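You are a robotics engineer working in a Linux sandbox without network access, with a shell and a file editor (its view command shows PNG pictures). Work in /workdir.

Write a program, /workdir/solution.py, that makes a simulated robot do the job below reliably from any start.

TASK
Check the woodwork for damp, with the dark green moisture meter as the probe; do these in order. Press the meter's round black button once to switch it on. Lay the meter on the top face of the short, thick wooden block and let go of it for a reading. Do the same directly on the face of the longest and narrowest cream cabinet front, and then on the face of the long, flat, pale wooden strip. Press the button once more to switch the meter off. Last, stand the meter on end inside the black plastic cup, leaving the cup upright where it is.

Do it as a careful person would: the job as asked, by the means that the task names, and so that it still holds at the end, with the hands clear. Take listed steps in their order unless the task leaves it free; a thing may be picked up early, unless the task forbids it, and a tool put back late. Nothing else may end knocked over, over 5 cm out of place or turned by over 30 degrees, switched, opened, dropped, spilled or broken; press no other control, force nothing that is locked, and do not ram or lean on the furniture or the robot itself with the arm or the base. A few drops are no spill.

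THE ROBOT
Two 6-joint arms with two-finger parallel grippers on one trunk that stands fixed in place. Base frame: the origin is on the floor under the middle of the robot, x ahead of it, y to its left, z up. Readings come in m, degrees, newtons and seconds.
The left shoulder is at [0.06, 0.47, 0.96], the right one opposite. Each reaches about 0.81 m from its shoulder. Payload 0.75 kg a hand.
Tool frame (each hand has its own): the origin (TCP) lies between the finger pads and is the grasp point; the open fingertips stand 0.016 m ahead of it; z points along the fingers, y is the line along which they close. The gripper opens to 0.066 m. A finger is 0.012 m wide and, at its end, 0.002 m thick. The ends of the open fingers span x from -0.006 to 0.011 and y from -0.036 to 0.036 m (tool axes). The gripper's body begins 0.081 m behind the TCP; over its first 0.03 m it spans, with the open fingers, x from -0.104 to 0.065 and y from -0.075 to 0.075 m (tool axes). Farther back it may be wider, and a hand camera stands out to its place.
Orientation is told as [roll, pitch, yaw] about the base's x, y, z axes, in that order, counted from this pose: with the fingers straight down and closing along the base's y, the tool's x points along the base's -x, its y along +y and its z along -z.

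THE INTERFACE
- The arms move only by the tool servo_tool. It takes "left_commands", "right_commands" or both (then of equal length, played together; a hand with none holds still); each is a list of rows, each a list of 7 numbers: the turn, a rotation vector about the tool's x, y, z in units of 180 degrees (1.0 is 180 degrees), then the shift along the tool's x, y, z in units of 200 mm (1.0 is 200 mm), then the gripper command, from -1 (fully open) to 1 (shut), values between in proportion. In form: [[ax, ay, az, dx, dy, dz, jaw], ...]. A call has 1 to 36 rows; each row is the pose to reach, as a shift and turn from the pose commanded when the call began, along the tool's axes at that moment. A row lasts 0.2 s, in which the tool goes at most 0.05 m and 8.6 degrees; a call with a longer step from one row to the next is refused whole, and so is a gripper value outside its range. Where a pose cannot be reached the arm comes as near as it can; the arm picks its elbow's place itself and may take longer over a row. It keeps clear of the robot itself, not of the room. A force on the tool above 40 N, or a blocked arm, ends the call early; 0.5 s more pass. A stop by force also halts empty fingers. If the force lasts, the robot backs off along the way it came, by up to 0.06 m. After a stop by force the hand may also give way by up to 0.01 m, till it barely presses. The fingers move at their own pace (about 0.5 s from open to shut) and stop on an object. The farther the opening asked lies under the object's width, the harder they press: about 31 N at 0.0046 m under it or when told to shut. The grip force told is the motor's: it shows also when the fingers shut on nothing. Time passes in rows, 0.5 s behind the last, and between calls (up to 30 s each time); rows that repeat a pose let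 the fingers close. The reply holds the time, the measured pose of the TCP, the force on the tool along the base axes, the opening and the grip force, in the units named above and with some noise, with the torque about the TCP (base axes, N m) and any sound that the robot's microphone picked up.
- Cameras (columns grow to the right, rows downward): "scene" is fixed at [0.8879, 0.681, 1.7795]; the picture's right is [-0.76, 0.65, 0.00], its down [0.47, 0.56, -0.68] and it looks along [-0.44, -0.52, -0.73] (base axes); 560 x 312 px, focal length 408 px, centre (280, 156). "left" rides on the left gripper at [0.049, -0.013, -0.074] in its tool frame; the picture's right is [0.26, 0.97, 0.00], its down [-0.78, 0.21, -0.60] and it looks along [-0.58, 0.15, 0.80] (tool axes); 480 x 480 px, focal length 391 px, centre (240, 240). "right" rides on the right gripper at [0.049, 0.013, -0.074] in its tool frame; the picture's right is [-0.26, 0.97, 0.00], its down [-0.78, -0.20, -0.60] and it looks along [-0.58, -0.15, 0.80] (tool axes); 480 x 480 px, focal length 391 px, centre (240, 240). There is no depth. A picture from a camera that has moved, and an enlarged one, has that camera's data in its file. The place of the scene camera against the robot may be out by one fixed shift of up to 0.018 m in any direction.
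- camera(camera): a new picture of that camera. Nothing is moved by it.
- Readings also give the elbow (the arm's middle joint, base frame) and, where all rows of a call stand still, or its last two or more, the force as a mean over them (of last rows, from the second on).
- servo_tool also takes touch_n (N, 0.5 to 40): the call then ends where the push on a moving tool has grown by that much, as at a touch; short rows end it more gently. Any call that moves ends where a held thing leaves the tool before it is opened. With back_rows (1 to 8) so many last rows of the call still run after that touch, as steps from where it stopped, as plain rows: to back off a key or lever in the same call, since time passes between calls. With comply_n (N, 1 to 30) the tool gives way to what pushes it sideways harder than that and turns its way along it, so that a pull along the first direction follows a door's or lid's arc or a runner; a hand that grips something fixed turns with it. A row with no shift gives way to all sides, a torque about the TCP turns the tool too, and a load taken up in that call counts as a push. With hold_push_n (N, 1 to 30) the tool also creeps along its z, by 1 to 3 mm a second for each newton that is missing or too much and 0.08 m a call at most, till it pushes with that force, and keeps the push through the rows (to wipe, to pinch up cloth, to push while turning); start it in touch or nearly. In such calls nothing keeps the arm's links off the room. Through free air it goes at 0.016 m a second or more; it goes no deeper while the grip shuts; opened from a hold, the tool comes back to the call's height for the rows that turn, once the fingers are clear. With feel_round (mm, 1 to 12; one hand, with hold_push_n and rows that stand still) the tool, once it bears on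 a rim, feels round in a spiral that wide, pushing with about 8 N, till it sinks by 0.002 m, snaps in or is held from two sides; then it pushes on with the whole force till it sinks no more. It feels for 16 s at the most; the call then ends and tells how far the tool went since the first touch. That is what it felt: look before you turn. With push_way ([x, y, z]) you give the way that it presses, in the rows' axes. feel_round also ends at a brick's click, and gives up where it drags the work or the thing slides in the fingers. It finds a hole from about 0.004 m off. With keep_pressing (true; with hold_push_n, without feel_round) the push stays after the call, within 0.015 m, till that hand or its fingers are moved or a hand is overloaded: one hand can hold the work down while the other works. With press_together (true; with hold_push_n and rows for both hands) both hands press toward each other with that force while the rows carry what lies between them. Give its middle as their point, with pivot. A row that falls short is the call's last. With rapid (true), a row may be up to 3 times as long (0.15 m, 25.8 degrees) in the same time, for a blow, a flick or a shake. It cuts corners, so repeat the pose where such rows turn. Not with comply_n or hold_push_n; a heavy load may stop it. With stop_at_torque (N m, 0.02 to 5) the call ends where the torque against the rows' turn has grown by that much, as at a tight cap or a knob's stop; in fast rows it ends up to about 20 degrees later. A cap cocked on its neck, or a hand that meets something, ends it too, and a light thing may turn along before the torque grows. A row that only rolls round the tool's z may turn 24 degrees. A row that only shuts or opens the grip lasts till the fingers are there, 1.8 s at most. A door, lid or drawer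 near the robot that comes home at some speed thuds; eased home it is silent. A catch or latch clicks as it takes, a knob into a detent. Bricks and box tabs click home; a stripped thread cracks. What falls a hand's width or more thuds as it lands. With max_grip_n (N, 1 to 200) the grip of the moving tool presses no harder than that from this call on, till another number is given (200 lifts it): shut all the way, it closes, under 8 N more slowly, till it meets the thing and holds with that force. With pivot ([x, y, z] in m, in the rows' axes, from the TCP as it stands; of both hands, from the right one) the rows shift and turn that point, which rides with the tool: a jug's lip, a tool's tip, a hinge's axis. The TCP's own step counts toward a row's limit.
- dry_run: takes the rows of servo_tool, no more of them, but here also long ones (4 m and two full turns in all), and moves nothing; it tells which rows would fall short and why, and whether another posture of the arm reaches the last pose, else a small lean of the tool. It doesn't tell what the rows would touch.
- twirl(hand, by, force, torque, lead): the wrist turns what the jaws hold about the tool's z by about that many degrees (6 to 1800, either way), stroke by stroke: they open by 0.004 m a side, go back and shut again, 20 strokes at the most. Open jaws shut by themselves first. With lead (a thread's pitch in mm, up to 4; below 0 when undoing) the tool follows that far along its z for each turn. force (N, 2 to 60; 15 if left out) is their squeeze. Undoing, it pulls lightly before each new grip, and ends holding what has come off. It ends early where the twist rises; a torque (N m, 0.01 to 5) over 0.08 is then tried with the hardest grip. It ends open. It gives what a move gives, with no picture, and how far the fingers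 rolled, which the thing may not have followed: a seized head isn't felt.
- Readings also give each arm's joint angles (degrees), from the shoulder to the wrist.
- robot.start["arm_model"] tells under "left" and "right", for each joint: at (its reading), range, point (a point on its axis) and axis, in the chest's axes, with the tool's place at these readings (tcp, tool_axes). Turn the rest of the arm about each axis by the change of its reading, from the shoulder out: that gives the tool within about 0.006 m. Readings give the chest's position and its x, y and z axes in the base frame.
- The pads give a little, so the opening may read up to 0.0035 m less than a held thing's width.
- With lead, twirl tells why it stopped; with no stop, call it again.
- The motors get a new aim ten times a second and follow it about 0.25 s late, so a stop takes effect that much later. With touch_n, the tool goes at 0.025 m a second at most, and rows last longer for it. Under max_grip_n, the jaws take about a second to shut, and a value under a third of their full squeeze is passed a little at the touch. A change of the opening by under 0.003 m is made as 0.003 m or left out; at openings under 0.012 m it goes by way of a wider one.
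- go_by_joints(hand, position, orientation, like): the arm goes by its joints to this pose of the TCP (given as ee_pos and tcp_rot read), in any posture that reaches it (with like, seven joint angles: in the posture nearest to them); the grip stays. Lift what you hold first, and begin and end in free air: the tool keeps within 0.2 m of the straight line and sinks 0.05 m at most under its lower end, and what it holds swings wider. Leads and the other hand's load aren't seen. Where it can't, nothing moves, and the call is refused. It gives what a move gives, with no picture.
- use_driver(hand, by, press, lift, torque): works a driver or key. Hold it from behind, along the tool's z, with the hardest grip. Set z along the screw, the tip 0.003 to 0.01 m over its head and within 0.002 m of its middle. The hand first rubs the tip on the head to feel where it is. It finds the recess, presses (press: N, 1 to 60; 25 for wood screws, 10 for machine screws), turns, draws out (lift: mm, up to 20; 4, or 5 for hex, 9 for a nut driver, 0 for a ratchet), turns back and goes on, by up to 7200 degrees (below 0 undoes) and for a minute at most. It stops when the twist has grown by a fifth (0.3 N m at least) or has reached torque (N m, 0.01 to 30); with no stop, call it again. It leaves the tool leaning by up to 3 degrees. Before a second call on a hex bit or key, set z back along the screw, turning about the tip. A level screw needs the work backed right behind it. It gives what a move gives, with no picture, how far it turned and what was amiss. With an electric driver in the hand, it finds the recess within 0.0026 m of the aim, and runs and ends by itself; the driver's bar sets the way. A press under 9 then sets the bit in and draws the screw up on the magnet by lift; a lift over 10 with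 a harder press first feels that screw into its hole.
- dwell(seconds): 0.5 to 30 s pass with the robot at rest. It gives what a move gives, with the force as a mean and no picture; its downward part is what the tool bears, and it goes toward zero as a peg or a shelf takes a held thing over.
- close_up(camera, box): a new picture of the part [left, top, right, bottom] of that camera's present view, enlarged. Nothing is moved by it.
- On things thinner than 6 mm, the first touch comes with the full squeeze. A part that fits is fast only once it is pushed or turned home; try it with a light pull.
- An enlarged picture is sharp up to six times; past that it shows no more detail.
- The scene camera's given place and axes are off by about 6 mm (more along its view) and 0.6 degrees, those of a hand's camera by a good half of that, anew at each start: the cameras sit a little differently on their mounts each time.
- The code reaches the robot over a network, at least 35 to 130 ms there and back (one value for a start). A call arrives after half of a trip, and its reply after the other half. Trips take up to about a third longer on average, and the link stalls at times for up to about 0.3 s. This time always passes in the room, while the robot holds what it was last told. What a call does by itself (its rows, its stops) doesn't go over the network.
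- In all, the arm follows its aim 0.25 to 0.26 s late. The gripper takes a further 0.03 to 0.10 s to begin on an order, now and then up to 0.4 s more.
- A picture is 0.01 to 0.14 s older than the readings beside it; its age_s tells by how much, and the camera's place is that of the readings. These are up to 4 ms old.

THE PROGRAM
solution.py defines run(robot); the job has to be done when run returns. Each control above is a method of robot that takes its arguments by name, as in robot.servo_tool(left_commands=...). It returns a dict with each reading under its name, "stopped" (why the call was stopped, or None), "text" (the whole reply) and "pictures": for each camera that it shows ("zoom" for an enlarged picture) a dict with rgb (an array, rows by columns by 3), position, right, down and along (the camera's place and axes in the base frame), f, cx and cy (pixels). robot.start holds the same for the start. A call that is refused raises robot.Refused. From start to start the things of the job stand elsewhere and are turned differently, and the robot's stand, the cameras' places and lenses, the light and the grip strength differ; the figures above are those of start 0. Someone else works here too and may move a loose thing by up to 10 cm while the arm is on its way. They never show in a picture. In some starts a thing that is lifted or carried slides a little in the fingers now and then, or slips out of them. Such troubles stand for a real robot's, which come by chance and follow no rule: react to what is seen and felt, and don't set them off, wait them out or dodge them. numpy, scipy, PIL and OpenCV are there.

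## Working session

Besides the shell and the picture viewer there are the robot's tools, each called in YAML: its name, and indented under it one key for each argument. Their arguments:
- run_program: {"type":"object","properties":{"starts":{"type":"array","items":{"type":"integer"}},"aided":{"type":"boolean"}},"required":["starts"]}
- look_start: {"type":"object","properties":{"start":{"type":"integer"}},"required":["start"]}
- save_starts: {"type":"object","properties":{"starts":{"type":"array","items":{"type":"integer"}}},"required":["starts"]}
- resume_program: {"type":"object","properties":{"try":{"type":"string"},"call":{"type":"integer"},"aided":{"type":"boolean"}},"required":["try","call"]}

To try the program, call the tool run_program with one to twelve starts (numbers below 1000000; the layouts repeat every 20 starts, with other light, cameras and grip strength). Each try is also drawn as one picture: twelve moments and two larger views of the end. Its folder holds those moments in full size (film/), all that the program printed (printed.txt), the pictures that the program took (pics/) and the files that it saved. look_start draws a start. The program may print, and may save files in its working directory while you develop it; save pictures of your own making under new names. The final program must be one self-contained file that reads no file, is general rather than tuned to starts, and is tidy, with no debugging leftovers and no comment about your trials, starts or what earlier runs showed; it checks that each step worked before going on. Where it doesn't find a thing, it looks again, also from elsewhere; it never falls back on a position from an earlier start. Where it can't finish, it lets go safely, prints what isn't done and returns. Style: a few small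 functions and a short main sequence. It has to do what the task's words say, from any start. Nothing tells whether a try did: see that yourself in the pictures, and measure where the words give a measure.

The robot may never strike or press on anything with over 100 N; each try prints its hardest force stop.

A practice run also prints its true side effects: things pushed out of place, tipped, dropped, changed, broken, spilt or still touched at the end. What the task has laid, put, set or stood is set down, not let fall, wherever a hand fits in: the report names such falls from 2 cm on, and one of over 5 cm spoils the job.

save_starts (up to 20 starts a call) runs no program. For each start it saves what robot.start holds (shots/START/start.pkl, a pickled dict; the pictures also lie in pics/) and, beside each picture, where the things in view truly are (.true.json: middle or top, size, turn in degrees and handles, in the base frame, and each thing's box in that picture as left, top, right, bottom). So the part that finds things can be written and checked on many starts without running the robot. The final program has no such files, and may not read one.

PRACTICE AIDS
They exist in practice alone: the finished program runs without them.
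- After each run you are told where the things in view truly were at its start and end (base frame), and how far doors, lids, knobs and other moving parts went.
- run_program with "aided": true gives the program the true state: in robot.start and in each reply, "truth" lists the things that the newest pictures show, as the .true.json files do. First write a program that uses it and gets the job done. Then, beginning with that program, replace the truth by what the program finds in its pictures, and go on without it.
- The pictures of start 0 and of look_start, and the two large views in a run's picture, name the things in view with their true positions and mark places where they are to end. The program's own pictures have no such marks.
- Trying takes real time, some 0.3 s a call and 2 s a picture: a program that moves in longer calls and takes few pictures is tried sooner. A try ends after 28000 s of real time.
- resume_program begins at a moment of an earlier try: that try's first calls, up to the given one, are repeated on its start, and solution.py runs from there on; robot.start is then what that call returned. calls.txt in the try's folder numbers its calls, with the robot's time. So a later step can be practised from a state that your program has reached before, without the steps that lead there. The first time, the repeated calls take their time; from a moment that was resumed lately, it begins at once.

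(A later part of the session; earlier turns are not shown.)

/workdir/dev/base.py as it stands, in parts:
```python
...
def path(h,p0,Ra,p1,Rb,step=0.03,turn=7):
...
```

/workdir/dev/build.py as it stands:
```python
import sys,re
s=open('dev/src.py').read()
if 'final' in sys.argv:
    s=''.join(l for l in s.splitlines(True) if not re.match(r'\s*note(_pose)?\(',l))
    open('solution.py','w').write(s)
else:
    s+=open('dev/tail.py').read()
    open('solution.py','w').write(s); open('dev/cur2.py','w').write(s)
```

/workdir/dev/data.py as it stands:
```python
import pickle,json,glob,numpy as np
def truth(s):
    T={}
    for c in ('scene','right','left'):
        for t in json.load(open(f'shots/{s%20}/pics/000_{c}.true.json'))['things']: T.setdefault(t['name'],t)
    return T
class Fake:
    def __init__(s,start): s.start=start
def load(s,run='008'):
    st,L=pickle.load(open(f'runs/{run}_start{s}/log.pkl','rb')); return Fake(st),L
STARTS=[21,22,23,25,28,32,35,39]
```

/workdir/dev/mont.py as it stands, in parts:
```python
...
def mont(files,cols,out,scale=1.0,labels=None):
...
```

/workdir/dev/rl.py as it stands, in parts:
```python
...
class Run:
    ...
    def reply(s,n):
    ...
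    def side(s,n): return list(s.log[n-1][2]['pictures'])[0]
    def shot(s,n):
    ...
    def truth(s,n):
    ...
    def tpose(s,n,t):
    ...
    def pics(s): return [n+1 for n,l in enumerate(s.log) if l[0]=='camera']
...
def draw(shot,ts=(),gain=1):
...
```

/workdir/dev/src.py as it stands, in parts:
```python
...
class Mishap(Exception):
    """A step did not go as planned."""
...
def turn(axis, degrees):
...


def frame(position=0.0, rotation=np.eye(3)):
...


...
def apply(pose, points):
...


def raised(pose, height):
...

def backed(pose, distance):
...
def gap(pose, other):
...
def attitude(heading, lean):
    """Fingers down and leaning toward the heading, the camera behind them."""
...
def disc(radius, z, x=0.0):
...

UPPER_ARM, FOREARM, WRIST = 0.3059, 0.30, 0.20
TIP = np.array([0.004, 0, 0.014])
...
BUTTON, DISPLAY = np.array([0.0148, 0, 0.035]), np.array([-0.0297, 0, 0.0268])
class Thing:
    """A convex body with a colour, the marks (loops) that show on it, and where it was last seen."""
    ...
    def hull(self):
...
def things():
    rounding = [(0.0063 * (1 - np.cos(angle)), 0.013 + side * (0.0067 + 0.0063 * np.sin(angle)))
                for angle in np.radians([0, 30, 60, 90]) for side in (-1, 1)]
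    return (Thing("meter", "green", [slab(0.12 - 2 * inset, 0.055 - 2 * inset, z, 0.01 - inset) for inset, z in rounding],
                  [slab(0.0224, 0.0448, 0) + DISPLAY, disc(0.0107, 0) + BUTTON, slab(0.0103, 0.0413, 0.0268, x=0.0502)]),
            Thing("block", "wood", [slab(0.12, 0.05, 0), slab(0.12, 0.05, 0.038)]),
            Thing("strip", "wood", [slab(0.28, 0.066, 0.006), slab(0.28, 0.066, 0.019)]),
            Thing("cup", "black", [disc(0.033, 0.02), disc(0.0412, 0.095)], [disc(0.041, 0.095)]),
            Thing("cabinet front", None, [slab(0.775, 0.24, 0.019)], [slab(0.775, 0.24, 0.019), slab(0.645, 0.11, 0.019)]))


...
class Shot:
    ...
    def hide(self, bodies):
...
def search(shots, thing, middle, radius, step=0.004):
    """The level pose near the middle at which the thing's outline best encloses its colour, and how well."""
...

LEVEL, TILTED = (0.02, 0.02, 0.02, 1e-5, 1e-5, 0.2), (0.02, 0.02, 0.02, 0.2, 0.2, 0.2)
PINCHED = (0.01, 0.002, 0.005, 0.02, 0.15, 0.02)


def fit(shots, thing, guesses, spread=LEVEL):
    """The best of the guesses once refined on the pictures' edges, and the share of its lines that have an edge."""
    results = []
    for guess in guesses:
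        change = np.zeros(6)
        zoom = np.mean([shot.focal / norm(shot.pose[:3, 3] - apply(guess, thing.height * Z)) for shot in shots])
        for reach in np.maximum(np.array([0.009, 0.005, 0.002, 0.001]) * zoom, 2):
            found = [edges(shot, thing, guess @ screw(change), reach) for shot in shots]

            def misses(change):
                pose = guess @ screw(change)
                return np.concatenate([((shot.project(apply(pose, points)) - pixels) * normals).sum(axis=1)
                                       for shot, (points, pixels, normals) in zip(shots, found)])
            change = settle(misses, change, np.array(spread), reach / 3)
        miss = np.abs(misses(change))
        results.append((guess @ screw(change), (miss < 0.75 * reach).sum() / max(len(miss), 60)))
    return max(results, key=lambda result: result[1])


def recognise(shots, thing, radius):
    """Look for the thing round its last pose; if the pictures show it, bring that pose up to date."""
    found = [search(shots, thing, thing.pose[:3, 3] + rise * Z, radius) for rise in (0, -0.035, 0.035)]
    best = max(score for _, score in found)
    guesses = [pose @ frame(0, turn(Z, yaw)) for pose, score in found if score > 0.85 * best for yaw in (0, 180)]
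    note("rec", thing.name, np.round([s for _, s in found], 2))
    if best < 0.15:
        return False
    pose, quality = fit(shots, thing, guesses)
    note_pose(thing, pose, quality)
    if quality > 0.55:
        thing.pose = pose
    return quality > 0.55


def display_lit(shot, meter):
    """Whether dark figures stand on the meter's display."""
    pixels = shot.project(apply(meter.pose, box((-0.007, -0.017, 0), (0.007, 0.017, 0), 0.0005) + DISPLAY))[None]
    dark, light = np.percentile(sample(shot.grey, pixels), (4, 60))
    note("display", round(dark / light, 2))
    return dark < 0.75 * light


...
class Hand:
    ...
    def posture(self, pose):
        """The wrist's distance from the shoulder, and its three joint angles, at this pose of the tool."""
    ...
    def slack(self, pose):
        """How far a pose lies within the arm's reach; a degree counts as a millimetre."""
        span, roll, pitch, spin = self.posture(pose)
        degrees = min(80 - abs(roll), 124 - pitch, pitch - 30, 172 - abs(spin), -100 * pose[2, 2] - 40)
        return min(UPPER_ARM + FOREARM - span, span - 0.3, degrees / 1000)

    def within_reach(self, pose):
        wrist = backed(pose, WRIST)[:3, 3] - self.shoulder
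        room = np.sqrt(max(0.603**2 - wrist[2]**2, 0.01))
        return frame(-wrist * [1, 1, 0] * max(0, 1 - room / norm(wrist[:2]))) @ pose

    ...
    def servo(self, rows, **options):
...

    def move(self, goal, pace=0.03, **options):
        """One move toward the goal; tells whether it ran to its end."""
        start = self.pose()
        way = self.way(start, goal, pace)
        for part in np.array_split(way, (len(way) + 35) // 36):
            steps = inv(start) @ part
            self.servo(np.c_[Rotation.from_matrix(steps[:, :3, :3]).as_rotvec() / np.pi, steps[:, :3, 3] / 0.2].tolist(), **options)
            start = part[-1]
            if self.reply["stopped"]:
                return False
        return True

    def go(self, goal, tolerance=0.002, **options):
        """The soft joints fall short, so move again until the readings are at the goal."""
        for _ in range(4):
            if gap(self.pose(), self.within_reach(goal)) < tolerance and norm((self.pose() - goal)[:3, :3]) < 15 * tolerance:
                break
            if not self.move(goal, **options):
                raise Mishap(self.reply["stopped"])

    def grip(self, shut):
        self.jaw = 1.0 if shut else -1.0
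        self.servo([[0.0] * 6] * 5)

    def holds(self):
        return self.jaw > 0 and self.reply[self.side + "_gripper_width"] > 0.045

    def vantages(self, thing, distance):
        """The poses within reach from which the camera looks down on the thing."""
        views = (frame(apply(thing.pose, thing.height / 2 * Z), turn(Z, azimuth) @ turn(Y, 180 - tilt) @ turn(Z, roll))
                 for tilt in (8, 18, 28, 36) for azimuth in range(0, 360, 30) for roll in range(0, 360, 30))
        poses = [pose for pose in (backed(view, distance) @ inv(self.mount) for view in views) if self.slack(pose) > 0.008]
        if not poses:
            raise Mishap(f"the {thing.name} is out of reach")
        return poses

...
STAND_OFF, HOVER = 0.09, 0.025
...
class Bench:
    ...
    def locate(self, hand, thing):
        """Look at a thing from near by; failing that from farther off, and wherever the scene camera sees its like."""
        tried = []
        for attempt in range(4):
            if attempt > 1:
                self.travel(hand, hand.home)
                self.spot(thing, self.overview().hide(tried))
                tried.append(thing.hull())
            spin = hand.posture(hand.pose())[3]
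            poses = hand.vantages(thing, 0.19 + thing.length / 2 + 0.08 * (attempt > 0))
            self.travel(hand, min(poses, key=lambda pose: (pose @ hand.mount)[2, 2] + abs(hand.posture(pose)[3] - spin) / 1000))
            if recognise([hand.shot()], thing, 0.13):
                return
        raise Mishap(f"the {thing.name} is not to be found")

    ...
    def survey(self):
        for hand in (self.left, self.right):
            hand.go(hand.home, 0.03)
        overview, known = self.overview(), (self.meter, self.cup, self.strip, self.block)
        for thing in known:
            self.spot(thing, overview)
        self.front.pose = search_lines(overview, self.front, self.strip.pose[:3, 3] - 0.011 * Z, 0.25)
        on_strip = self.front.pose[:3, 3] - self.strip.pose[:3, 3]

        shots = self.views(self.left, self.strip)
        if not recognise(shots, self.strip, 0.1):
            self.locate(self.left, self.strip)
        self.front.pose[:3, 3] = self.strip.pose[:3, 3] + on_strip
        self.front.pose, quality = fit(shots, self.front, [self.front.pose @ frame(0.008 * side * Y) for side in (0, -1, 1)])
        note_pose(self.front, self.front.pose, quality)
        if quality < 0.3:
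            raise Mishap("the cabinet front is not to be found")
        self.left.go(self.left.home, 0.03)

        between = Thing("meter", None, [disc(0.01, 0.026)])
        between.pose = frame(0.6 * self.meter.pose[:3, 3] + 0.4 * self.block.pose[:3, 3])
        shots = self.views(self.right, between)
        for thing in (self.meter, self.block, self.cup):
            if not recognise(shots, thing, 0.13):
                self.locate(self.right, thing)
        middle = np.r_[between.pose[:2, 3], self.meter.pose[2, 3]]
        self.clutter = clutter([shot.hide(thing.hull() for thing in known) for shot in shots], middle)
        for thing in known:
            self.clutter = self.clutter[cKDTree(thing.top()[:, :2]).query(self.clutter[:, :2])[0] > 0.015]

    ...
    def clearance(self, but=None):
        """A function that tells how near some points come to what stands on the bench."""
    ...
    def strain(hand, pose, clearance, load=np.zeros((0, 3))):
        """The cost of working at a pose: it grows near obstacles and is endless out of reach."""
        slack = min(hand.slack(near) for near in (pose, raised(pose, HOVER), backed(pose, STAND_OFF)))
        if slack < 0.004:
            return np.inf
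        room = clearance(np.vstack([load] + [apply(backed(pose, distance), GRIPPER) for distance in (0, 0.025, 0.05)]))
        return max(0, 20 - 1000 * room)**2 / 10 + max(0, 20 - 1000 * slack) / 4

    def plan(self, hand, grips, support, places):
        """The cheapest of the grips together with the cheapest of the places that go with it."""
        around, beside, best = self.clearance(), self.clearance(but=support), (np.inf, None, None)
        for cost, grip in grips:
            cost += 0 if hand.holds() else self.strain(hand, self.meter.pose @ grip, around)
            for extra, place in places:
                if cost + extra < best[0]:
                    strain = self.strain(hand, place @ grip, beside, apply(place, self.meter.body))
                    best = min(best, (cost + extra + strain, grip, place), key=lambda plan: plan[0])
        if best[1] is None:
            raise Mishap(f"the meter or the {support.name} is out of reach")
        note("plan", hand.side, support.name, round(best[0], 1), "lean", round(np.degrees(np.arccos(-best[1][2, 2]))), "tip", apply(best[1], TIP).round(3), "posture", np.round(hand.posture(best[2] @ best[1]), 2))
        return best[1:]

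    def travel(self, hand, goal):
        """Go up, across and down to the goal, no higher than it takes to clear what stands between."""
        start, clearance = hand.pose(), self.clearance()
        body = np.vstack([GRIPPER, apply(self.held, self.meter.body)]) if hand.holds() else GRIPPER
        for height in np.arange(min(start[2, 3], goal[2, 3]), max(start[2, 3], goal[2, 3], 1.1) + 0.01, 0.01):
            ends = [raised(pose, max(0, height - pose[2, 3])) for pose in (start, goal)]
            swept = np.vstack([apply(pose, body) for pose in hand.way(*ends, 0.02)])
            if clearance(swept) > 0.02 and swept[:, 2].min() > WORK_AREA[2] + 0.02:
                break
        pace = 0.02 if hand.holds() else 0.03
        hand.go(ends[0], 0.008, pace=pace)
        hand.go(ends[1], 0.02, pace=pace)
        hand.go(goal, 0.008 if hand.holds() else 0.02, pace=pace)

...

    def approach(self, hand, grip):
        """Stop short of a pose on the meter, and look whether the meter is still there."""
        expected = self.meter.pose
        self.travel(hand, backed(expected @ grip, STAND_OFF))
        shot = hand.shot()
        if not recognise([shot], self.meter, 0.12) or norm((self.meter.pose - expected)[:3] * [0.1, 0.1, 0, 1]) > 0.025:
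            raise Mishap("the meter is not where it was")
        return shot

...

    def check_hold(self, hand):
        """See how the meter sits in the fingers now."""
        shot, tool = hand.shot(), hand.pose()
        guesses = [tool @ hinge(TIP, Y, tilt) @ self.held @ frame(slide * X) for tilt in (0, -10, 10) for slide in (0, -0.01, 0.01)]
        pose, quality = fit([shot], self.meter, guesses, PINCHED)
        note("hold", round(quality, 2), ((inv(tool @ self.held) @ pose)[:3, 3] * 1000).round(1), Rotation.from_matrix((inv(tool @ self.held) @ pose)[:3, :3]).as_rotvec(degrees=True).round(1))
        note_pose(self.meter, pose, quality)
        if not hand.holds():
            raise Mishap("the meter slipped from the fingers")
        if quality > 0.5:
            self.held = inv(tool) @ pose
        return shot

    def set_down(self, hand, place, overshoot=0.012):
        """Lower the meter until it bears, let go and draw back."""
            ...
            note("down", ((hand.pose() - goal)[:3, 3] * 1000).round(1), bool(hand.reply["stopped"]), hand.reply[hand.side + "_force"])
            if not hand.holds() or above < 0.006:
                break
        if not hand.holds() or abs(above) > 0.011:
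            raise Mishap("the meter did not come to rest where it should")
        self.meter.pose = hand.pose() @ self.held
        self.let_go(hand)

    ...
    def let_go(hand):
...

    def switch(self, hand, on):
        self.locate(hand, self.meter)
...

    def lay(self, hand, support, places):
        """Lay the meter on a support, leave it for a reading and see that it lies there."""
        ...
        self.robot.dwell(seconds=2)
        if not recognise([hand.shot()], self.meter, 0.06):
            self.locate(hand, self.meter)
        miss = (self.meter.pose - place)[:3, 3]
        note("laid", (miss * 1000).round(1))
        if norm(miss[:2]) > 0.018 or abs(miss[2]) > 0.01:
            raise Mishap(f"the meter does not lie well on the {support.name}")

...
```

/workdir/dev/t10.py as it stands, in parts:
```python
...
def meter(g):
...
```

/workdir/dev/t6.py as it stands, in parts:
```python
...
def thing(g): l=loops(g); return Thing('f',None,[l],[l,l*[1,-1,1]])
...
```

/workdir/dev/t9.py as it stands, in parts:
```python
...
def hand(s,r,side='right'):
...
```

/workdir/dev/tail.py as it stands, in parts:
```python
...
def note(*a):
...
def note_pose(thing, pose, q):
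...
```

View /workdir/dev/o.png

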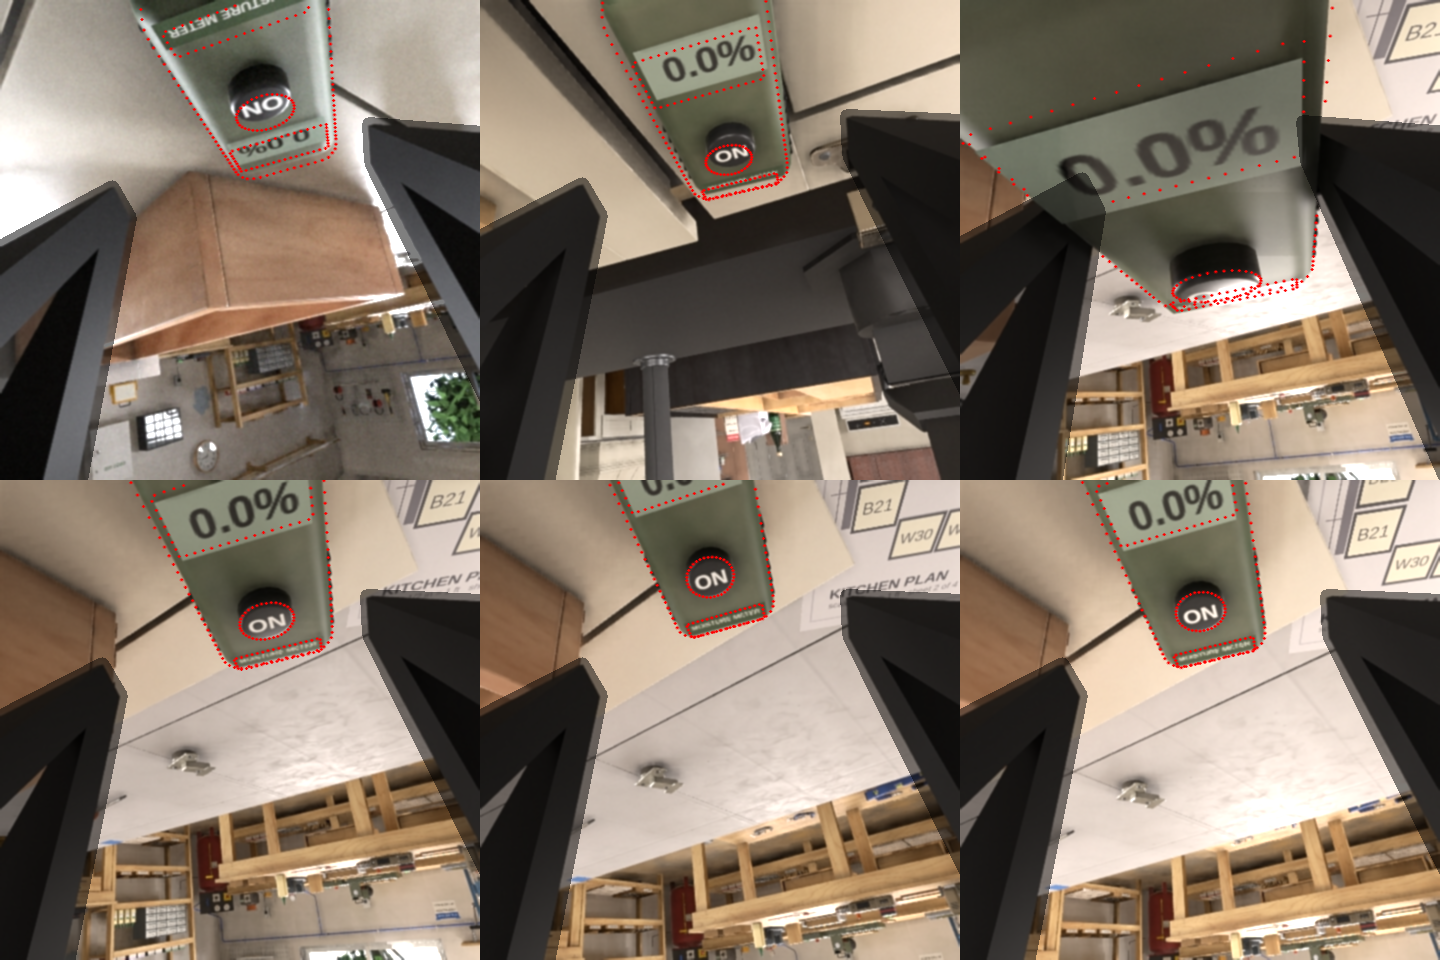

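```bash
cd /workdir; python3 - <<'E'
import sys; sys.path.insert(0,'dev')
from rl import *
a=Run('009_start0'); c=a.b.cup
ns=[n for n in a.pics() if a.side(n)=='right'][:7]; S=[a.shot(n) for n in ns]; tp=a.tpose(46,c); print(tp[:3,3])
for dz in (-.035,-.02,-.01,0,.011,.02):
    g,sc=search(S,c,tp[:3,3]+dz*Z,.1); p,q=fit(S,c,[g]); print(dz,round(sc,2),(g-tp)[:3,3].round(3),(p-tp)[:3,3].round(4),round(q,2))
ims=[]
p=raised(tp,-.021)@frame(0)
for sh in S:
    im=draw(sh,[(c,tp),(c,frame([.551,-.128,.866-.0475]))],1.8); ims.append(im)
mont(ims,4,'dev/o.png',.8)
E
```

```text
[ 0.555 -0.129  0.839]
-0.035 0.44 [-0.004  0.012 -0.035] [-0.0035  0.0107 -0.0331] 0.63
-0.02 0.52 [-0.004  0.004 -0.02 ] [-0.0037  0.0015 -0.0176] 0.64
-0.01 0.59 [-0.004 -0.004 -0.01 ] [-0.0043 -0.0011 -0.0116] 0.64
0 0.59 [-0.008 -0.004  0.   ] [-0.0044  0.0009  0.0019] 0.72
0.011 0.52 [-0.012 -0.012  0.011] [-0.0098 -0.0098  0.0083] 0.6
0.02 0.45 [-0.012 -0.008  0.02 ] [-0.0072 -0.0053  0.0135] 0.54
```

View /workdir/dev/o.png

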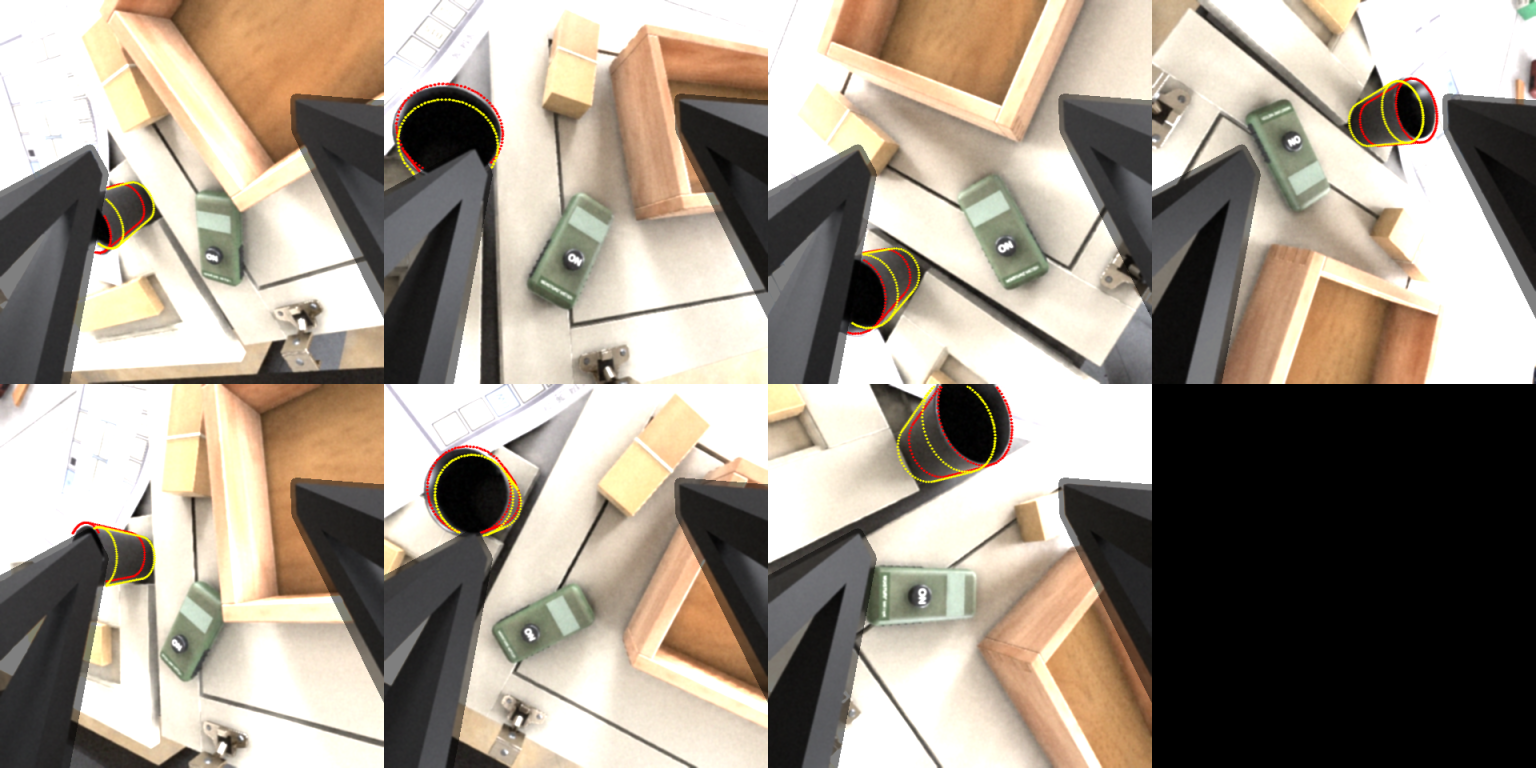

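```bash
cd /workdir; cat > dev/t15.py <<'E'
import sys; sys.path.insert(0,'dev')
from rl import *
import data
CAL=pickle.load(open('dev/cal.pkl','rb'))
sets=[]
for s in data.STARTS:
    r,L=data.load(s); T=data.truth(s); h=Hand(r,'right'); h.errors,h.mount=CAL[s,'right']
    x=T['black plastic cup']; sets.append(([h.shot(l) for l in L[1:8]],[h.shot(L[10])],frame([*x['centre'][:2],.839])))
for r0,z0,r1,rm in ((.033,.02,.0412,.041),(.031,0,.0412,.041),(.032,.005,.0417,.0415),(.033,0.002,.0417,.0415)):
    c=Thing("cup", "black", [disc(r0, z0), disc(r1, 0.095)], [disc(rm, 0.095)]); print(r0,z0,r1)
    for k in (0,1):
        out=[]
        for S in sets:
            tp=S[2]; gs=[search(S[k],c,tp[:3,3]+[.01,.01,dz],.06)[0] for dz in (-.024,.011)]
            p,q=fit(S[k],c,gs); out.append(np.r_[(p-tp)[:3,3]*1000,q*100].round().astype(int))
        print('  ',*out)
E
python3 dev/t15.py
```

```text
0.033 0.02 0.0412
   [  1  -8 -16  56] [-3  3 -2 73] [ 6 -5  4 63] [-9 -7  8 56] [  6   3 -20  59] [ -6   0 -20  57] [  0   1 -21  59] [ 5 -7 10 69]
   [ 2 -1  4 98] [-2  3  2 91] [ 8  0  3 96] [-2  1  3 96] [ 4  0 -7 79] [-4  3  2 94] [-1  2  3 87] [ 3  2  2 85]
0.031 0 0.0412
   [ 2 -1  2 77] [-2  2 -3 73] [ 8 -2  1 70] [-3 -2  3 62] [ 4 -1  5 70] [ -5   3 -21  60] [ 0  1  1 76] [ 4 -1  6 68]
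   [ 2 -1  4 98] [-2  3  2 91] [ 8  0  3 96] [-2  1  3 96] [ 4  0 -7 79] [-4  3  2 94] [-1  2  3 87] [ 3  2  2 85]
0.032 0.005 0.0417
   [ 1 -2  3 68] [ -2   1 -17  59] [  9   1 -12  63] [-3 -2  3 61] [ 3 -2  5 61] [ -5   2 -20  59] [  0   1 -19  61] [ 4  0  5 68]
   [ 2  0  2 98] [-2  3  0 89] [ 8  0  1 94] [-2  1  0 96] [ 5  1 -1 75] [-5  3 -1 91] [-1  1  0 88] [ 2  1  0 84]
0.033 0.002 0.0417
   [ 1 -1  2 77] [-2  2 -3 75] [ 8 -1  0 81] [-3 -2  2 68] [ 3 -6  8 55] [ -5   2 -20  58] [  0   1 -17  58] [ 4  3  3 82]
   [ 2  0  2 98] [-2  3  0 89] [ 8  0  1 94] [-2  1  0 96] [ 5  1 -1 75] [-5  3 -1 91] [-1  1  0 88] [ 2  1  0 84]
```

```bash
cd /workdir; cat > dev/ed.py <<'E'
def rep(*pairs, path='dev/src.py'):
    s=open(path).read()
    for a,b in zip(pairs[::2],pairs[1::2]):
        assert s.count(a)==1,(s.count(a),a)
        s=s.replace(a,b)
    open(path,'w').write(s)
def block(start,end,new,path='dev/src.py'):
    s=open(path).read(); assert s.count(start)==1,(s.count(start),start)
    i=s.index(start); j=s.index(end,i+1) if end else len(s)
    open(path,'w').write(s[:i]+new+s[j:])
E
python3 - <<'E'
import sys; sys.path.insert(0,'dev')
from ed import *
rep('[disc(0.033, 0.02), disc(0.0412, 0.095)], [disc(0.041, 0.095)]','[disc(0.033, 0.002), disc(0.0417, 0.095)], [disc(0.0415, 0.095)]',
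'UPPER_ARM, FOREARM, WRIST = 0.3059, 0.30, 0.20','UPPER_ARM, FOREARM, WRIST, LONGEST_SPAN = 0.3059, 0.30, 0.20, 0.599',
'min(UPPER_ARM + FOREARM - span,','min(LONGEST_SPAN - span,','0.603**2','LONGEST_SPAN**2',
'if slack < 0.004:','if slack < 0:','if self.slack(pose) > 0.008]','if self.slack(pose) > 0.005]',
'''LEVEL, TILTED = (0.02, 0.02, 0.02, 1e-5, 1e-5, 0.2), (0.02, 0.02, 0.02, 0.2, 0.2, 0.2)
PINCHED = (0.01, 0.002, 0.005, 0.02, 0.15, 0.02)
''','''# How far a pose may be off its guess: along, and about, the thing's own axes.
SAME_LEVEL = (0.02, 0.02, 0.0003, 1e-5, 1e-5, 0.2)
ANY_LEVEL = (0.02, 0.02, 0.02, 1e-5, 1e-5, 0.2)
TILTED = (0.02, 0.02, 0.02, 0.2, 0.2, 0.2)
PINCHED = (0.01, 0.002, 0.005, 0.02, 0.15, 0.02)
''','def fit(shots, thing, guesses, spread=LEVEL):','def fit(shots, thing, guesses, spread):',
'for side in (0, -1, 1)])','for side in (0, -1, 1)], ANY_LEVEL)')
block('def recognise(','def display_lit','''def recognise(shots, thing, radius):
    """Look for the thing round its last pose; if the pictures show it, bring that pose up to date."""
    for rises, spread, enough in (([0], SAME_LEVEL, 0.72), (np.arange(-0.04, 0.05, 0.02), ANY_LEVEL, 0.56)):
        found = [search(shots, thing, thing.pose[:3, 3] + rise * Z, radius) for rise in rises]
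        best = max(score for _, score in found)
        guesses = [pose @ frame(0, turn(Z, yaw)) for pose, score in found if score > max(0.75 * best, 0.15) for yaw in (0, 180)]
        note("rec", thing.name, np.round([s for _, s in found], 2))
        if guesses and track(shots, thing, guesses, spread, enough):
            return True
    return False


def track(shots, thing, guesses, spread, enough):
    pose, quality = fit(shots, thing, guesses, spread)
    note_pose(thing, pose, quality)
    if quality > enough:
        thing.pose = pose
    return quality > enough


''')
block('    def move(self','    def grip(self','''    def move(self, goal, pace=0.03, **options):
        """One move toward the goal. Only a touch that was asked for may end it early."""
        start, held = self.pose(), self.holds()
        way = self.way(start, goal, pace)
        for part in np.array_split(way, (len(way) + 35) // 36):
            steps = inv(start) @ part
            self.servo(np.c_[Rotation.from_matrix(steps[:, :3, :3]).as_rotvec() / np.pi, steps[:, :3, 3] / 0.2].tolist(), **options)
            start = part[-1]
            if held and not self.holds():
                raise Mishap("the meter slipped from the fingers")
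            if self.reply["stopped"] and "touch_n" not in options:
                raise Mishap("the arm was stopped on its way")
            if self.reply["stopped"]:
                break

    def miss(self, goal):
        """How far the tool is off a pose; across the fingers counts most."""
        off = inv(self.pose()) @ self.within_reach(goal)
        return max(norm(off[:3, 3] * [0.5, 1, 0.5]), Rotation.from_matrix(off[:3, :3]).magnitude() / 12)

    def go(self, goal, tolerance, **options):
        """The soft joints fall short, so move again until the readings are at the goal."""
        for _ in range(5):
            if self.miss(goal) < tolerance:
                return
            self.move(goal, **options)
        if self.miss(goal) > tolerance + 0.004:
            raise Mishap("the hand does not get to its place")

''')
rep('''                    strain = self.strain(hand, place @ grip, beside, apply(place, self.meter.body))
''','''                    strain = self.strain(hand, place @ grip, beside, apply(place, self.meter.body))
                    strain += 2 * norm((place - self.meter.pose)[:3, 0])
''')
block('    def approach(self','    def check_hold','''    def confirm(self, shot):
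        """Whether a look from close by shows the meter about where it is thought to lie."""
        expected = self.meter.pose
        guesses = [expected @ frame(slide * X) for slide in (0, -0.015, 0.015, -0.03, 0.03)]
        return track([shot], self.meter, guesses, SAME_LEVEL, 0.6) and gap(self.meter.pose, expected) < 0.012

    def approach(self, hand, grip):
        """Stop short of a pose on the meter, and look whether the meter is still there."""
        self.travel(hand, backed(self.meter.pose @ grip, STAND_OFF))
        if not self.confirm(hand.shot()):
            raise Mishap("the meter is not where it was")
        return self.meter.pose @ grip

    def take(self, hand, grip):
        goal = self.approach(hand, grip)
        hand.go(raised(goal, 0.04), 0.004, pace=0.01)
        hand.go(raised(goal, 0.027), 0.0015, pace=0.01)
        note("pre", ((inv(raised(goal, 0.027)) @ hand.pose())[:3, 3] * 1000).round(1))
        hand.go(raised(goal, 0.002), 0.003, pace=0.005, touch_n=15)
        note("at", ((inv(goal) @ hand.pose())[:3, 3] * 1000).round(1), ((hand.pose() - goal)[2, 3] * 1000).round(1))
        hand.grip(True)
        self.held = inv(hand.pose()) @ self.meter.pose
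        self.held[1, 3] = 0
        note("width", hand.reply[hand.side + "_gripper_width"])
        if not hand.holds():
            raise Mishap("the fingers missed the meter")

''')
block('    def switch(self','    def lay(self','''    def lit(self, hand):
        return display_lit(self.locate(hand, self.meter), self.meter)

    def switch(self, hand, on):
        """Press the button, unless the display shows that this is done already."""
        if self.lit(hand) == on:
            return
        around = self.clearance()
        presses = [(0.2 * lean, frame(BUTTON, attitude(heading, lean)) @ frame([-0.007, 0, -0.016]))
                   for lean in (0, 15, 30) for heading in range(0, 360, 30)]
        press = min(presses, key=lambda pair: pair[0] + self.strain(hand, self.meter.pose @ pair[1], around)
                    + abs(hand.posture(self.meter.pose @ pair[1])[3]) / 100)[1]
        goal = self.approach(hand, press)
        hand.grip(True)
        hand.go(raised(goal, 0.025), 0.004, pace=0.01)
        hand.go(raised(goal, 0.012), 0.002, pace=0.005)
        for _ in range(3):
            hand.move(raised(goal, -0.012), 0.002, touch_n=10)
            note("press", ((hand.pose() - goal)[:3, 3] * 1000).round(1), hand.reply.get("heard"), hand.reply[hand.side + "_force"])
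            if "click" in str(hand.reply.get("heard")):
                break
        hand.go(raised(goal, 0.04), 0.008, pace=0.01)
        hand.grip(False)
        if self.lit(hand) != on:
            raise Mishap("the display did not change")

''')
rep('''            if recognise([hand.shot()], thing, 0.13):
                return
''','''            shot = hand.shot().hide([] if thing is self.meter else [self.meter.hull()])
            if recognise([shot], thing, 0.13):
                return shot
''','''        if not recognise([hand.shot()], self.meter, 0.06):
            self.locate(hand, self.meter)
''','''        if not self.confirm(hand.shot()):
            self.locate(hand, self.meter)
''','> 0.018 or abs(miss[2])','> 0.02 or abs(miss[2])',
'''        self.meter.pose = hand.pose() @ self.held
        self.let_go(hand)''','''        self.meter.pose = frame((hand.pose() @ self.held - place)[:3, 3] * [1, 1, 0]) @ place
        self.let_go(hand)''',
'''            if not hand.holds() or above < 0.006:
                break
        if not hand.holds() or abs(above) > 0.011:''','''            if above < 0.005:
                break
        if abs(above) > 0.011:''',
'hand.go(goal, 0.008 if hand.holds() else 0.02, pace=pace)','hand.go(goal, 0.005 if hand.holds() else 0.012, pace=pace)',
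'hand.go(ends[0], 0.008, pace=pace)','hand.go(ends[0], 0.005, pace=pace)','hand.go(ends[1], 0.02, pace=pace)','hand.go(ends[1], 0.012, pace=pace)')
E
python3 dev/build.py
```

```text
(no output)
```

run_program:
  starts: [0,21]
  aided: true

```text
start 0: the program ran to its end; ended at 553 s after 351 calls; force stops 0; side effects: none; picture: runs/010_start0/film.png
truly, at the start (base frame, m): moisture meter button middle [0.445, -0.248, 0.889], slid to -0.0 (shut 0.0, open 0.004); moisture meter middle [0.457, -0.256, 0.871], turned -123.0 degrees; glued corner block middle [0.682, -0.27, 0.877], turned -12.0 degrees; narrow cabinet front middle [0.405, 0.228, 0.848], turned 88.0 degrees; maple stile middle [0.418, 0.08, 0.859], turned 89.0 degrees; black plastic cup middle [0.555, -0.129, 0.887], turned 90.0 degrees; right hinge arm middle [0.316, -0.289, 0.89], turned to -0.0 degrees (shut 0.0, open 80.0); short cabinet front middle [0.471, 0.142, 0.829], turned 89.0 degrees
truly, at the end (base frame, m): moisture meter button middle [0.41, 0.293, 0.881], slid to -0.0 (shut 0.0, open 0.004); moisture meter middle [0.41, 0.307, 0.863], turned -1.0 degrees; glued corner block middle [0.682, -0.27, 0.877], turned -12.0 degrees; narrow cabinet front middle [0.405, 0.228, 0.848], turned 88.0 degrees; maple stile middle [0.418, 0.08, 0.859], turned 89.0 degrees; black plastic cup middle [0.555, -0.129, 0.887], turned 90.0 degrees; right hinge arm middle [0.316, -0.289, 0.89], turned to -0.0 degrees (shut 0.0, open 80.0); left hinge arm middle [0.32, -0.67, 0.89], turned to -0.0 degrees (shut 0.0, open 80.0); plain cabinet front middle [0.526, -0.505, 0.829], turned 89.0 degrees; hinged cabinet front middle [0.553, -0.485, 0.85], turned 91.0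 degrees
truly, parts that move: moisture meter button slides from 0 (shut) to 4 (open) mm: -0 at the start, -0 to 3.7 on the way, -0 at the end; right hinge arm turns from 0 (shut) to 80 (open) degrees: -0 at the start, -0 to -0 on the way, -0 at the end; left hinge arm turns from 0 (shut) to 80 (open) degrees: -0 at the start, -0 to -0 on the way, -0 at the end
[125 233s] MISHAP the meter does not lie well on the cabinet front
[138 251s] MISHAP the meter is not where it was
[224 370s] MISHAP the strip does not stay put
[259 419s] MISHAP the strip does not stay put
[292 466s] MISHAP the strip does not stay put
[327 514s] MISHAP the strip does not stay put
[348 545s] MISHAP the meter is not where it was
Stopped: the meter is not where it was. Not done: the reading on the strip, switching the meter off, standing the meter in the cup.

start 21: the program ran to its end; ended at 668 s after 417 calls; force stops 0; side effects: none; picture: runs/010_start21/film.png
truly, at the start (base frame, m): moisture meter button middle [0.409, -0.375, 0.889], slid to -0.0 (shut 0.0, open 0.004); moisture meter middle [0.423, -0.377, 0.871], turned -97.0 degrees; glued corner block middle [0.681, -0.377, 0.877], turned -21.0 degrees; narrow cabinet front middle [0.405, 0.078, 0.848], turned 88.0 degrees; maple stile middle [0.418, -0.07, 0.859], turned 89.0 degrees; black plastic cup middle [0.555, -0.279, 0.887], turned 90.0 degrees; right hinge arm middle [0.316, -0.439, 0.89], turned to -0.0 degrees (shut 0.0, open 80.0); hinged cabinet front middle [0.553, -0.635, 0.85], turned 91.0 degrees
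truly, at the end (base frame, m): moisture meter button middle [0.418, 0.0, 0.9], slid to -0.0 (shut 0.0, open 0.004); moisture meter middle [0.418, 0.014, 0.882], turned 0.0 degrees; glued corner block middle [0.681, -0.377, 0.877], turned -21.0 degrees; narrow cabinet front middle [0.405, 0.078, 0.848], turned 88.0 degrees; maple stile middle [0.416, -0.076, 0.859], turned 88.0 degrees; black plastic cup middle [0.555, -0.279, 0.887], turned 90.0 degrees; right hinge arm middle [0.316, -0.439, 0.89], turned to -0.0 degrees (shut 0.0, open 80.0); left hinge arm middle [0.32, -0.82, 0.89], turned to -0.0 degrees (shut 0.0, open 80.0)
truly, parts that move: moisture meter button slides from 0 (shut) to 4 (open) mm: -0 at the start, -0 to 4 on the way, -0 at the end; right hinge arm turns from 0 (shut) to 80 (open) degrees: -0 at the start, -0 to -0 on the way, -0 at the end; left hinge arm turns from 0 (shut) to 80 (open) degrees: -0 at the start, -0 to -0 on the way, -0 at the end
[240 397s] MISHAP the cup does not show under the meter
[287 465s] MISHAP the hand does not get to its place
[327 526s] MISHAP the cup does not show under the meter
[364 583s] MISHAP the cup does not show under the meter
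[403 642s] MISHAP the cup does not show under the meter
Stopped: the cup does not show under the meter. Not done: standing the meter in the cup.
```

```bash
cd /workdir; sed -n '26,110p' runs/010_start0/notes.txt | cut -c1-150 | grep -v " rec "; echo; sed -n '/its panel/,/MISHAP the hand/p' runs/010_start21/notes.txt | cut -c1-150| grep -v " rec "
```

```text
[61 140s]     meter q 0.83 at [ 0.45  -0.256  0.87 ] yaw 147 err [-3.7  0.5 -1.1] -0.2 tilt 0
[61 140s] display 0.18
[61 140s] == the reading on the block
[63 142s]     meter q 0.86 at [ 0.45  -0.257  0.87 ] yaw 147 err [-3.8  0.5 -1. ] -0.1 tilt 0
[66 148s]     block q 1.00 at [ 0.678 -0.269  0.876] yaw 168 err [-4.3  0.5 -0.5] 0.3 tilt 0
[67 148s] plan right block 1.8 lean 36 tip [0.    0.    0.013] posture [  0.56 -25.77  52.69  46.79]
[70 153s]     meter q 0.93 at [ 0.45  -0.255  0.87 ] yaw 147 err [-3.9  2.4 -0.9] -0.3 tilt 0
[73 157s] pre [ 0.1 -0.4  2.2]
[74 159s] at [-3.3 -1.1 -2.7] 4.1
[75 160s] width 0.0543
[80 167s] watch block 0.5 0.72 [0. 4.] 0.99
[82 168s] hold 0.87 [2.6 0.3 1.3] [ 0.7  4.6 -0.5]
[82 168s]     meter q 0.87 at [ 0.678 -0.269  0.939] yaw 168 err [-9.3  0.3  0.2] -1.1 tilt 1
[84 172s] down [ 1.  -1.   3.2] True [-15.9, -7.1, -5.0]
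[89 180s]     meter q 0.84 at [ 0.678 -0.271  0.908] yaw 169 err [-9.6  1.4 -0.5] -1.1 tilt 0
[89 180s] laid [ 0.7 -1.1  0. ]
[89 180s] == the reading on the cabinet front
[93 186s]     meter q 0.92 at [ 0.683 -0.272  0.909] yaw 170 err [-4.7  0.2 -0.4] -0.3 tilt 0
[93 186s] plan right cabinet front 73.6 lean 36 tip [0.    0.    0.013] posture [  0.43  39.65  31.33 -64.25]
[96 192s]     meter q 0.82 at [ 0.676 -0.27   0.908] yaw 169 err [-12.3   2.2  -0.7] -1.2 tilt 0
[102 198s] pre [3.3 0.9 3. ]
[105 202s] at [-2.5 -0.6 -3.9] 4.7
[106 204s] width 0.0543
[114 216s] hold 0.94 [11.   0.6  0.6] [-0.3  2.8 -1.7]
[114 216s]     meter q 0.94 at [ 0.311 -0.02   0.896] yaw -94 err [ -3.  -18.2   4.4] -2.5 tilt 3
[117 220s] down [0.3 5.3 3.9] True [0.5, 1.3, -1.9]
[122 228s]     meter q 0.79 at [0.308 0.014 0.871] yaw -90 err [-3.2 -2.3  0.3] -0.4 tilt 0
[125 233s]     meter q 0.85 at [0.307 0.018 0.871] yaw -91 err [-3.5  2.2  0.4] -0.7 tilt 0
[125 233s] laid [-1.  26.3  0.2]
[125 233s] MISHAP the meter does not lie well on the cabinet front
[134 245s]     meter q 0.76 at [0.31  0.019 0.871] yaw 91 err [-1.2  3.   0.4] 1.2 tilt 0
[134 245s] plan right cabinet front 55.2 lean 10 tip [0.    0.    0.013] posture [  0.51   5.38  62.22 -30.67]
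[138 251s]     meter q 0.79 at [0.31  0.003 0.871] yaw 89 err [ -1.5 -13.4   0.3] -0.9 tilt 0
[138 251s] MISHAP the meter is not where it was
[143 258s]     meter q 0.81 at [0.307 0.018 0.871] yaw -90 err [-3.6  2.   0.2] -0.3 tilt 0
[143 258s] plan right cabinet front 55.2 lean 10 tip [0.    0.    0.013] posture [  0.51   5.38  62.22 -30.67]
[146 261s]     meter q 0.99 at [0.308 0.017 0.871] yaw -90 err [-3.   1.4  0.2] 0.2 tilt 0
[149 265s] pre [-0.2  0.3 -1.6]
[150 267s] at [-1.7 -0.2 -1.8] 2.0
[151 269s] width 0.0543
[155 272s] hold 0.98 [-0.5 -0.2  1.1] [-0.1  0.7 -0.3]
[155 272s]     meter q 0.98 at [ 0.307 -0.011  0.897] yaw -92 err [-3.2  1.   1.1] -0.1 tilt 0
[160 278s] down [0.5 1.5 1.3] True [-3.0, -5.0, -1.7]
[165 286s]     meter q 0.97 at [ 0.309 -0.007  0.871] yaw -92 err [-2.3  0.9  0.4] -0.8 tilt 0
[165 286s] laid [0.2 1.  0.1]
[166 291s] == the reading on its panel
[169 296s]     meter q 0.74 at [ 0.308 -0.008  0.871] yaw -90 err [-3.2  0.   0.2] 0.9 tilt 0
[169 296s] plan left cabinet front 2.5 lean 0 tip [0.    0.    0.013] posture [   0.4     0.     57.4  -112.92]
[172 302s]     meter q 0.73 at [ 0.31  -0.01   0.871] yaw -94 err [-1.1 -2.2  0.2] -2.6 tilt 0
[177 308s] pre [-0.7  0.1  2.3]
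[181 313s] at [-0.9 -2.2 -4.9] 4.9
[182 315s] width 0.0546
[190 325s] hold 1.0 [ -1.8   0.  -10.7] [0.5 1.7 0.5]
[190 325s]     meter q 1.00 at [0.403 0.311 0.877] yaw -91 err [-2.9 -0.8 -0.7] -0.1 tilt 2
[193 329s] down [ 4.6 -1.1 -0.7] True [-2.3, 1.1, -2.4]
[198 337s]     meter q 0.98 at [0.409 0.308 0.863] yaw -91 err [-3.3 -1.1  0.1] -0.4 tilt 0
[198 337s] laid [ 4.4 -1.7 -0.1]
[198 337s] == the reading on the strip
[201 340s]     meter q 0.78 at [0.409 0.308 0.863] yaw -91 err [-3.4 -0.6  0.1] -0.5 tilt 0
[204 344s]     strip q 0.99 at [0.415 0.081 0.86 ] yaw 89 err [-3.1  1.   0.6] -0.0 tilt 0
[205 344s] plan left strip 60.6 lean 20 tip [0.    0.    0.013] posture [  0.55 -15.18  62.98  48.27]
[209 352s]     meter q 0.89 at [0.408 0.309 0.863] yaw -92 err [-3.5 -0.2 -0.2] -0.6 tilt 0
[212 356s] pre [-0.9 -0.8  1.9]
[213 358s] at [-1.   0.8 -2.2] 2.4
[214 360s] width 0.0543
[219 367s] watch strip 0.79 0.73 [ 4. 20.] 1.0
[219 367s] plan left strip 62.0 lean 20 tip [-0.     0.     0.015] posture [  0.53 -15.9   61.42  49.67]
[222 369s] watch strip 0.79 0.62 [ 0. 32.] 1.0
[222 369s] plan left strip 64.6 lean 20 tip [-0.     0.     0.015] posture [  0.51 -17.11  58.7   53.56]
[224 370s] watch strip 0.79 0.49 [ 0. 32.] 1.0
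[224 370s] plan left strip 67.2 lean 20 tip [-0.     0.     0.015] posture [  0.49 -18.31  56.7   57.59]
[224 370s] MISHAP the strip does not stay put
[229 379s] down [ 1.7 -1.2  6.6] True [2.8, 0.1, -0.4]

[130 241s] == the reading on its panel
[137 250s]     meter q 0.82 at [0.295 0.009 0.871] yaw -90 err [-11.1  -6.7  -0.5] 0.0 tilt 0
[137 250s] plan left cabinet front 2.4 lean 0 tip [0.    0.    0.013] posture [ 0.49 -0.   66.63 46.42]
[140 255s]     meter q 0.72 at [0.294 0.013 0.87 ] yaw -90 err [-12.   -2.7  -0.6] 0.2 tilt 0
[146 262s] pre [-0.5 -0.6  0. ]
[149 266s] at [-0.2  0.9 -2.6] 2.6
[150 268s] width 0.0546
[157 275s] hold 0.97 [-0.1  0.4  1.6] [ 0.2  2.1 -0.6]
[157 275s]     meter q 0.97 at [0.399 0.145 0.895] yaw -91 err [-8.4 -3.2  1.7] -0.1 tilt 1
[159 278s] down [ 1.7 -2.7  2.4] True [-2.4, 1.6, -0.3]
[164 286s]     meter q 0.82 at [0.398 0.14  0.862] yaw -90 err [-8.3 -4.8 -0.8] 0.3 tilt 0
[164 286s] laid [ 1.1 -4.3  0. ]
[164 286s] == the reading on the strip
[167 289s]     meter q 0.82 at [0.397 0.14  0.862] yaw -90 err [-8.7 -5.  -0.9] -0.3 tilt 0
[170 294s]     strip q 0.78 at [ 0.408 -0.078  0.858] yaw 90 err [-10.1  -8.   -1.1] 1.0 tilt 0
[171 294s] plan left strip 60.2 lean 20 tip [0.    0.    0.013] posture [  0.55 -14.58  62.57  45.86]
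[174 300s]     meter q 0.75 at [0.398 0.149 0.862] yaw -91 err [-7.5  3.9 -0.8] -1.1 tilt 0
[178 305s] pre [-0.5 -0.9  0.2]
[179 306s] at [-1.6  1.2 -2.3] 2.7
[180 308s] width 0.0546
[185 313s] watch strip 0.77 0.3 [0. 4.] 1.0
[187 315s] hold 0.9 [6.  0.4 1.4] [-0.2  1.5  0.4]
[187 315s]     meter q 0.90 at [ 0.412 -0.011  0.911] yaw -90 err [-9.  -2.4 -0.1] 0.4 tilt 1
[192 320s] down [ 2.  -0.4 21.6] True [6.4, -7.4, 0.4]
[193 323s] down [0.7 0.3 2.7] True [-11.5, 13.4, -3.5]
[198 331s]     meter q 0.91 at [ 0.408 -0.006  0.88 ] yaw -90 err [-8.8 -5.8 -1.6] 0.5 tilt 0
[198 331s] laid [ 0.3 -2.8 -0. ]
[200 336s] == switching the meter off
[204 342s]     meter q 0.88 at [ 0.418 -0.002  0.88 ] yaw -90 err [ 1.3 -2.  -1.8] 0.4 tilt 0
[204 342s] display 0.23
[207 347s]     meter q 0.85 at [ 0.418 -0.003  0.88 ] yaw -89 err [ 0.8 -2.6 -1.6] 0.5 tilt 0
[212 357s] heard click
[212 357s] press [-1.1  0.4 -0.6] click [-7.0, -8.6, -2.6]
[217 365s]     meter q 0.86 at [ 0.417 -0.003  0.88 ] yaw -90 err [ 0.1 -1.5 -1.8] 0.2 tilt 0
[217 365s] display 0.97
[217 365s] == standing the meter in the cup
[219 367s]     meter q 0.90 at [ 0.417 -0.003  0.88 ] yaw -91 err [-0.1 -1.5 -1.9] -0.8 tilt 0
[222 371s]     cup q 0.97 at [ 0.557 -0.279  0.888] yaw -153 err [ 1.8 -0.4  0.8] 26.8 tilt 0
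[223 371s] plan right cup 28.3 lean 35 tip [ 0.038 -0.     0.013] posture [  0.54 -53.74  89.09 -71.38]
[226 378s]     meter q 0.79 at [ 0.417 -0.003  0.881] yaw -89 err [-0.2 -0.8 -1.4] 0.6 tilt 0
[230 383s] pre [-0.   0.3  1.1]
[231 385s] at [-1.8  1.6 -2.5] 3.1
[232 387s] width 0.0546
[238 396s] watch cup 0.66 0.66 [0. 0.] 0.95
[240 397s] hold 0.91 [-0.8  0.5  2.7] [-0.   0.3 -1.5]
[240 397s]     meter q 0.91 at [ 0.556 -0.276  1.026] yaw -141 err [ 1.9 -1.6 -0.2] 9.0 tilt 90
[240 397s]     cup q 0.38 at [ 0.538 -0.252  0.888] yaw 24 err [-17.3  27.4   0.8] 23.6 tilt 0
[240 397s]     cup q 0.49 at [ 0.542 -0.249  0.87 ] yaw -159 err [-13.   29.7 -16.8] 21.4 tilt 0
[240 397s] MISHAP the cup does not show under the meter
[248 411s] down [0.4 2.6 2.2] True [0.5, 0.6, 0.6]
[256 425s]     meter q 0.85 at [0.418 0.001 0.88 ] yaw -89 err [ 1.2 -1.3 -1.6] -0.2 tilt 0
[259 429s]     cup q 0.96 at [ 0.557 -0.28   0.888] yaw -177 err [ 1.7 -0.8  0.8] 2.7 tilt 0
[260 429s] plan right cup 28.6 lean 35 tip [ 0.038 -0.     0.013] posture [  0.54 -53.75  89.02 -71.33]
[263 434s]     meter q 0.81 at [0.417 0.001 0.881] yaw -89 err [ 0.3 -0.6 -1.1] 0.3 tilt 0
[270 441s] pre [-0.3 -2.3 -1. ]
[272 444s] at [-2.3  1.6 -1.2] 2.3
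[273 446s] width 0.0546
[279 455s] watch cup 0.66 0.66 [0. 0.] 1.0
[281 457s] hold 0.9 [0.4 0.6 2.6] [-0.2  0.5 -1.6]
[281 457s]     meter q 0.90 at [ 0.555 -0.277  1.024] yaw -133 err [ 2.  -2.2  0.6] 16.5 tilt 90
[281 457s]     cup q 0.47 at [ 0.546 -0.246  0.888] yaw -6 err [-8.8 33.5  0.8] -6.1 tilt 0
[281 457s]     cup q 0.59 at [ 0.548 -0.244  0.879] yaw -174 err [-6.6 34.7 -7.8] 6.0 tilt 0
[287 465s] MISHAP the hand does not get to its place
```

```bash
cd /workdir; python3 - <<'E'
import sys; sys.path.insert(0,'dev')
from rl import *
a,b=Run('010_start0'),Run('010_start21')
ims=[]
for r,n in ((a,96),(a,114),(a,138),(b,174),(b,226),(b,240)):
    m=r.b.meter; ims.append(draw(r.shot(n),[(m,r.tpose(n,m))] if n!=240 else [(r.b.cup,r.tpose(n,r.b.cup))],1.5 if n!=240 else 2))
mont(ims,3,'dev/o.png')
mont([draw(r.shot(n)) for r,n in ((a,205),(a,219),(b,185),(b,238))],2,'dev/o2.png',1.3)
E
```

```text
(no output)
```

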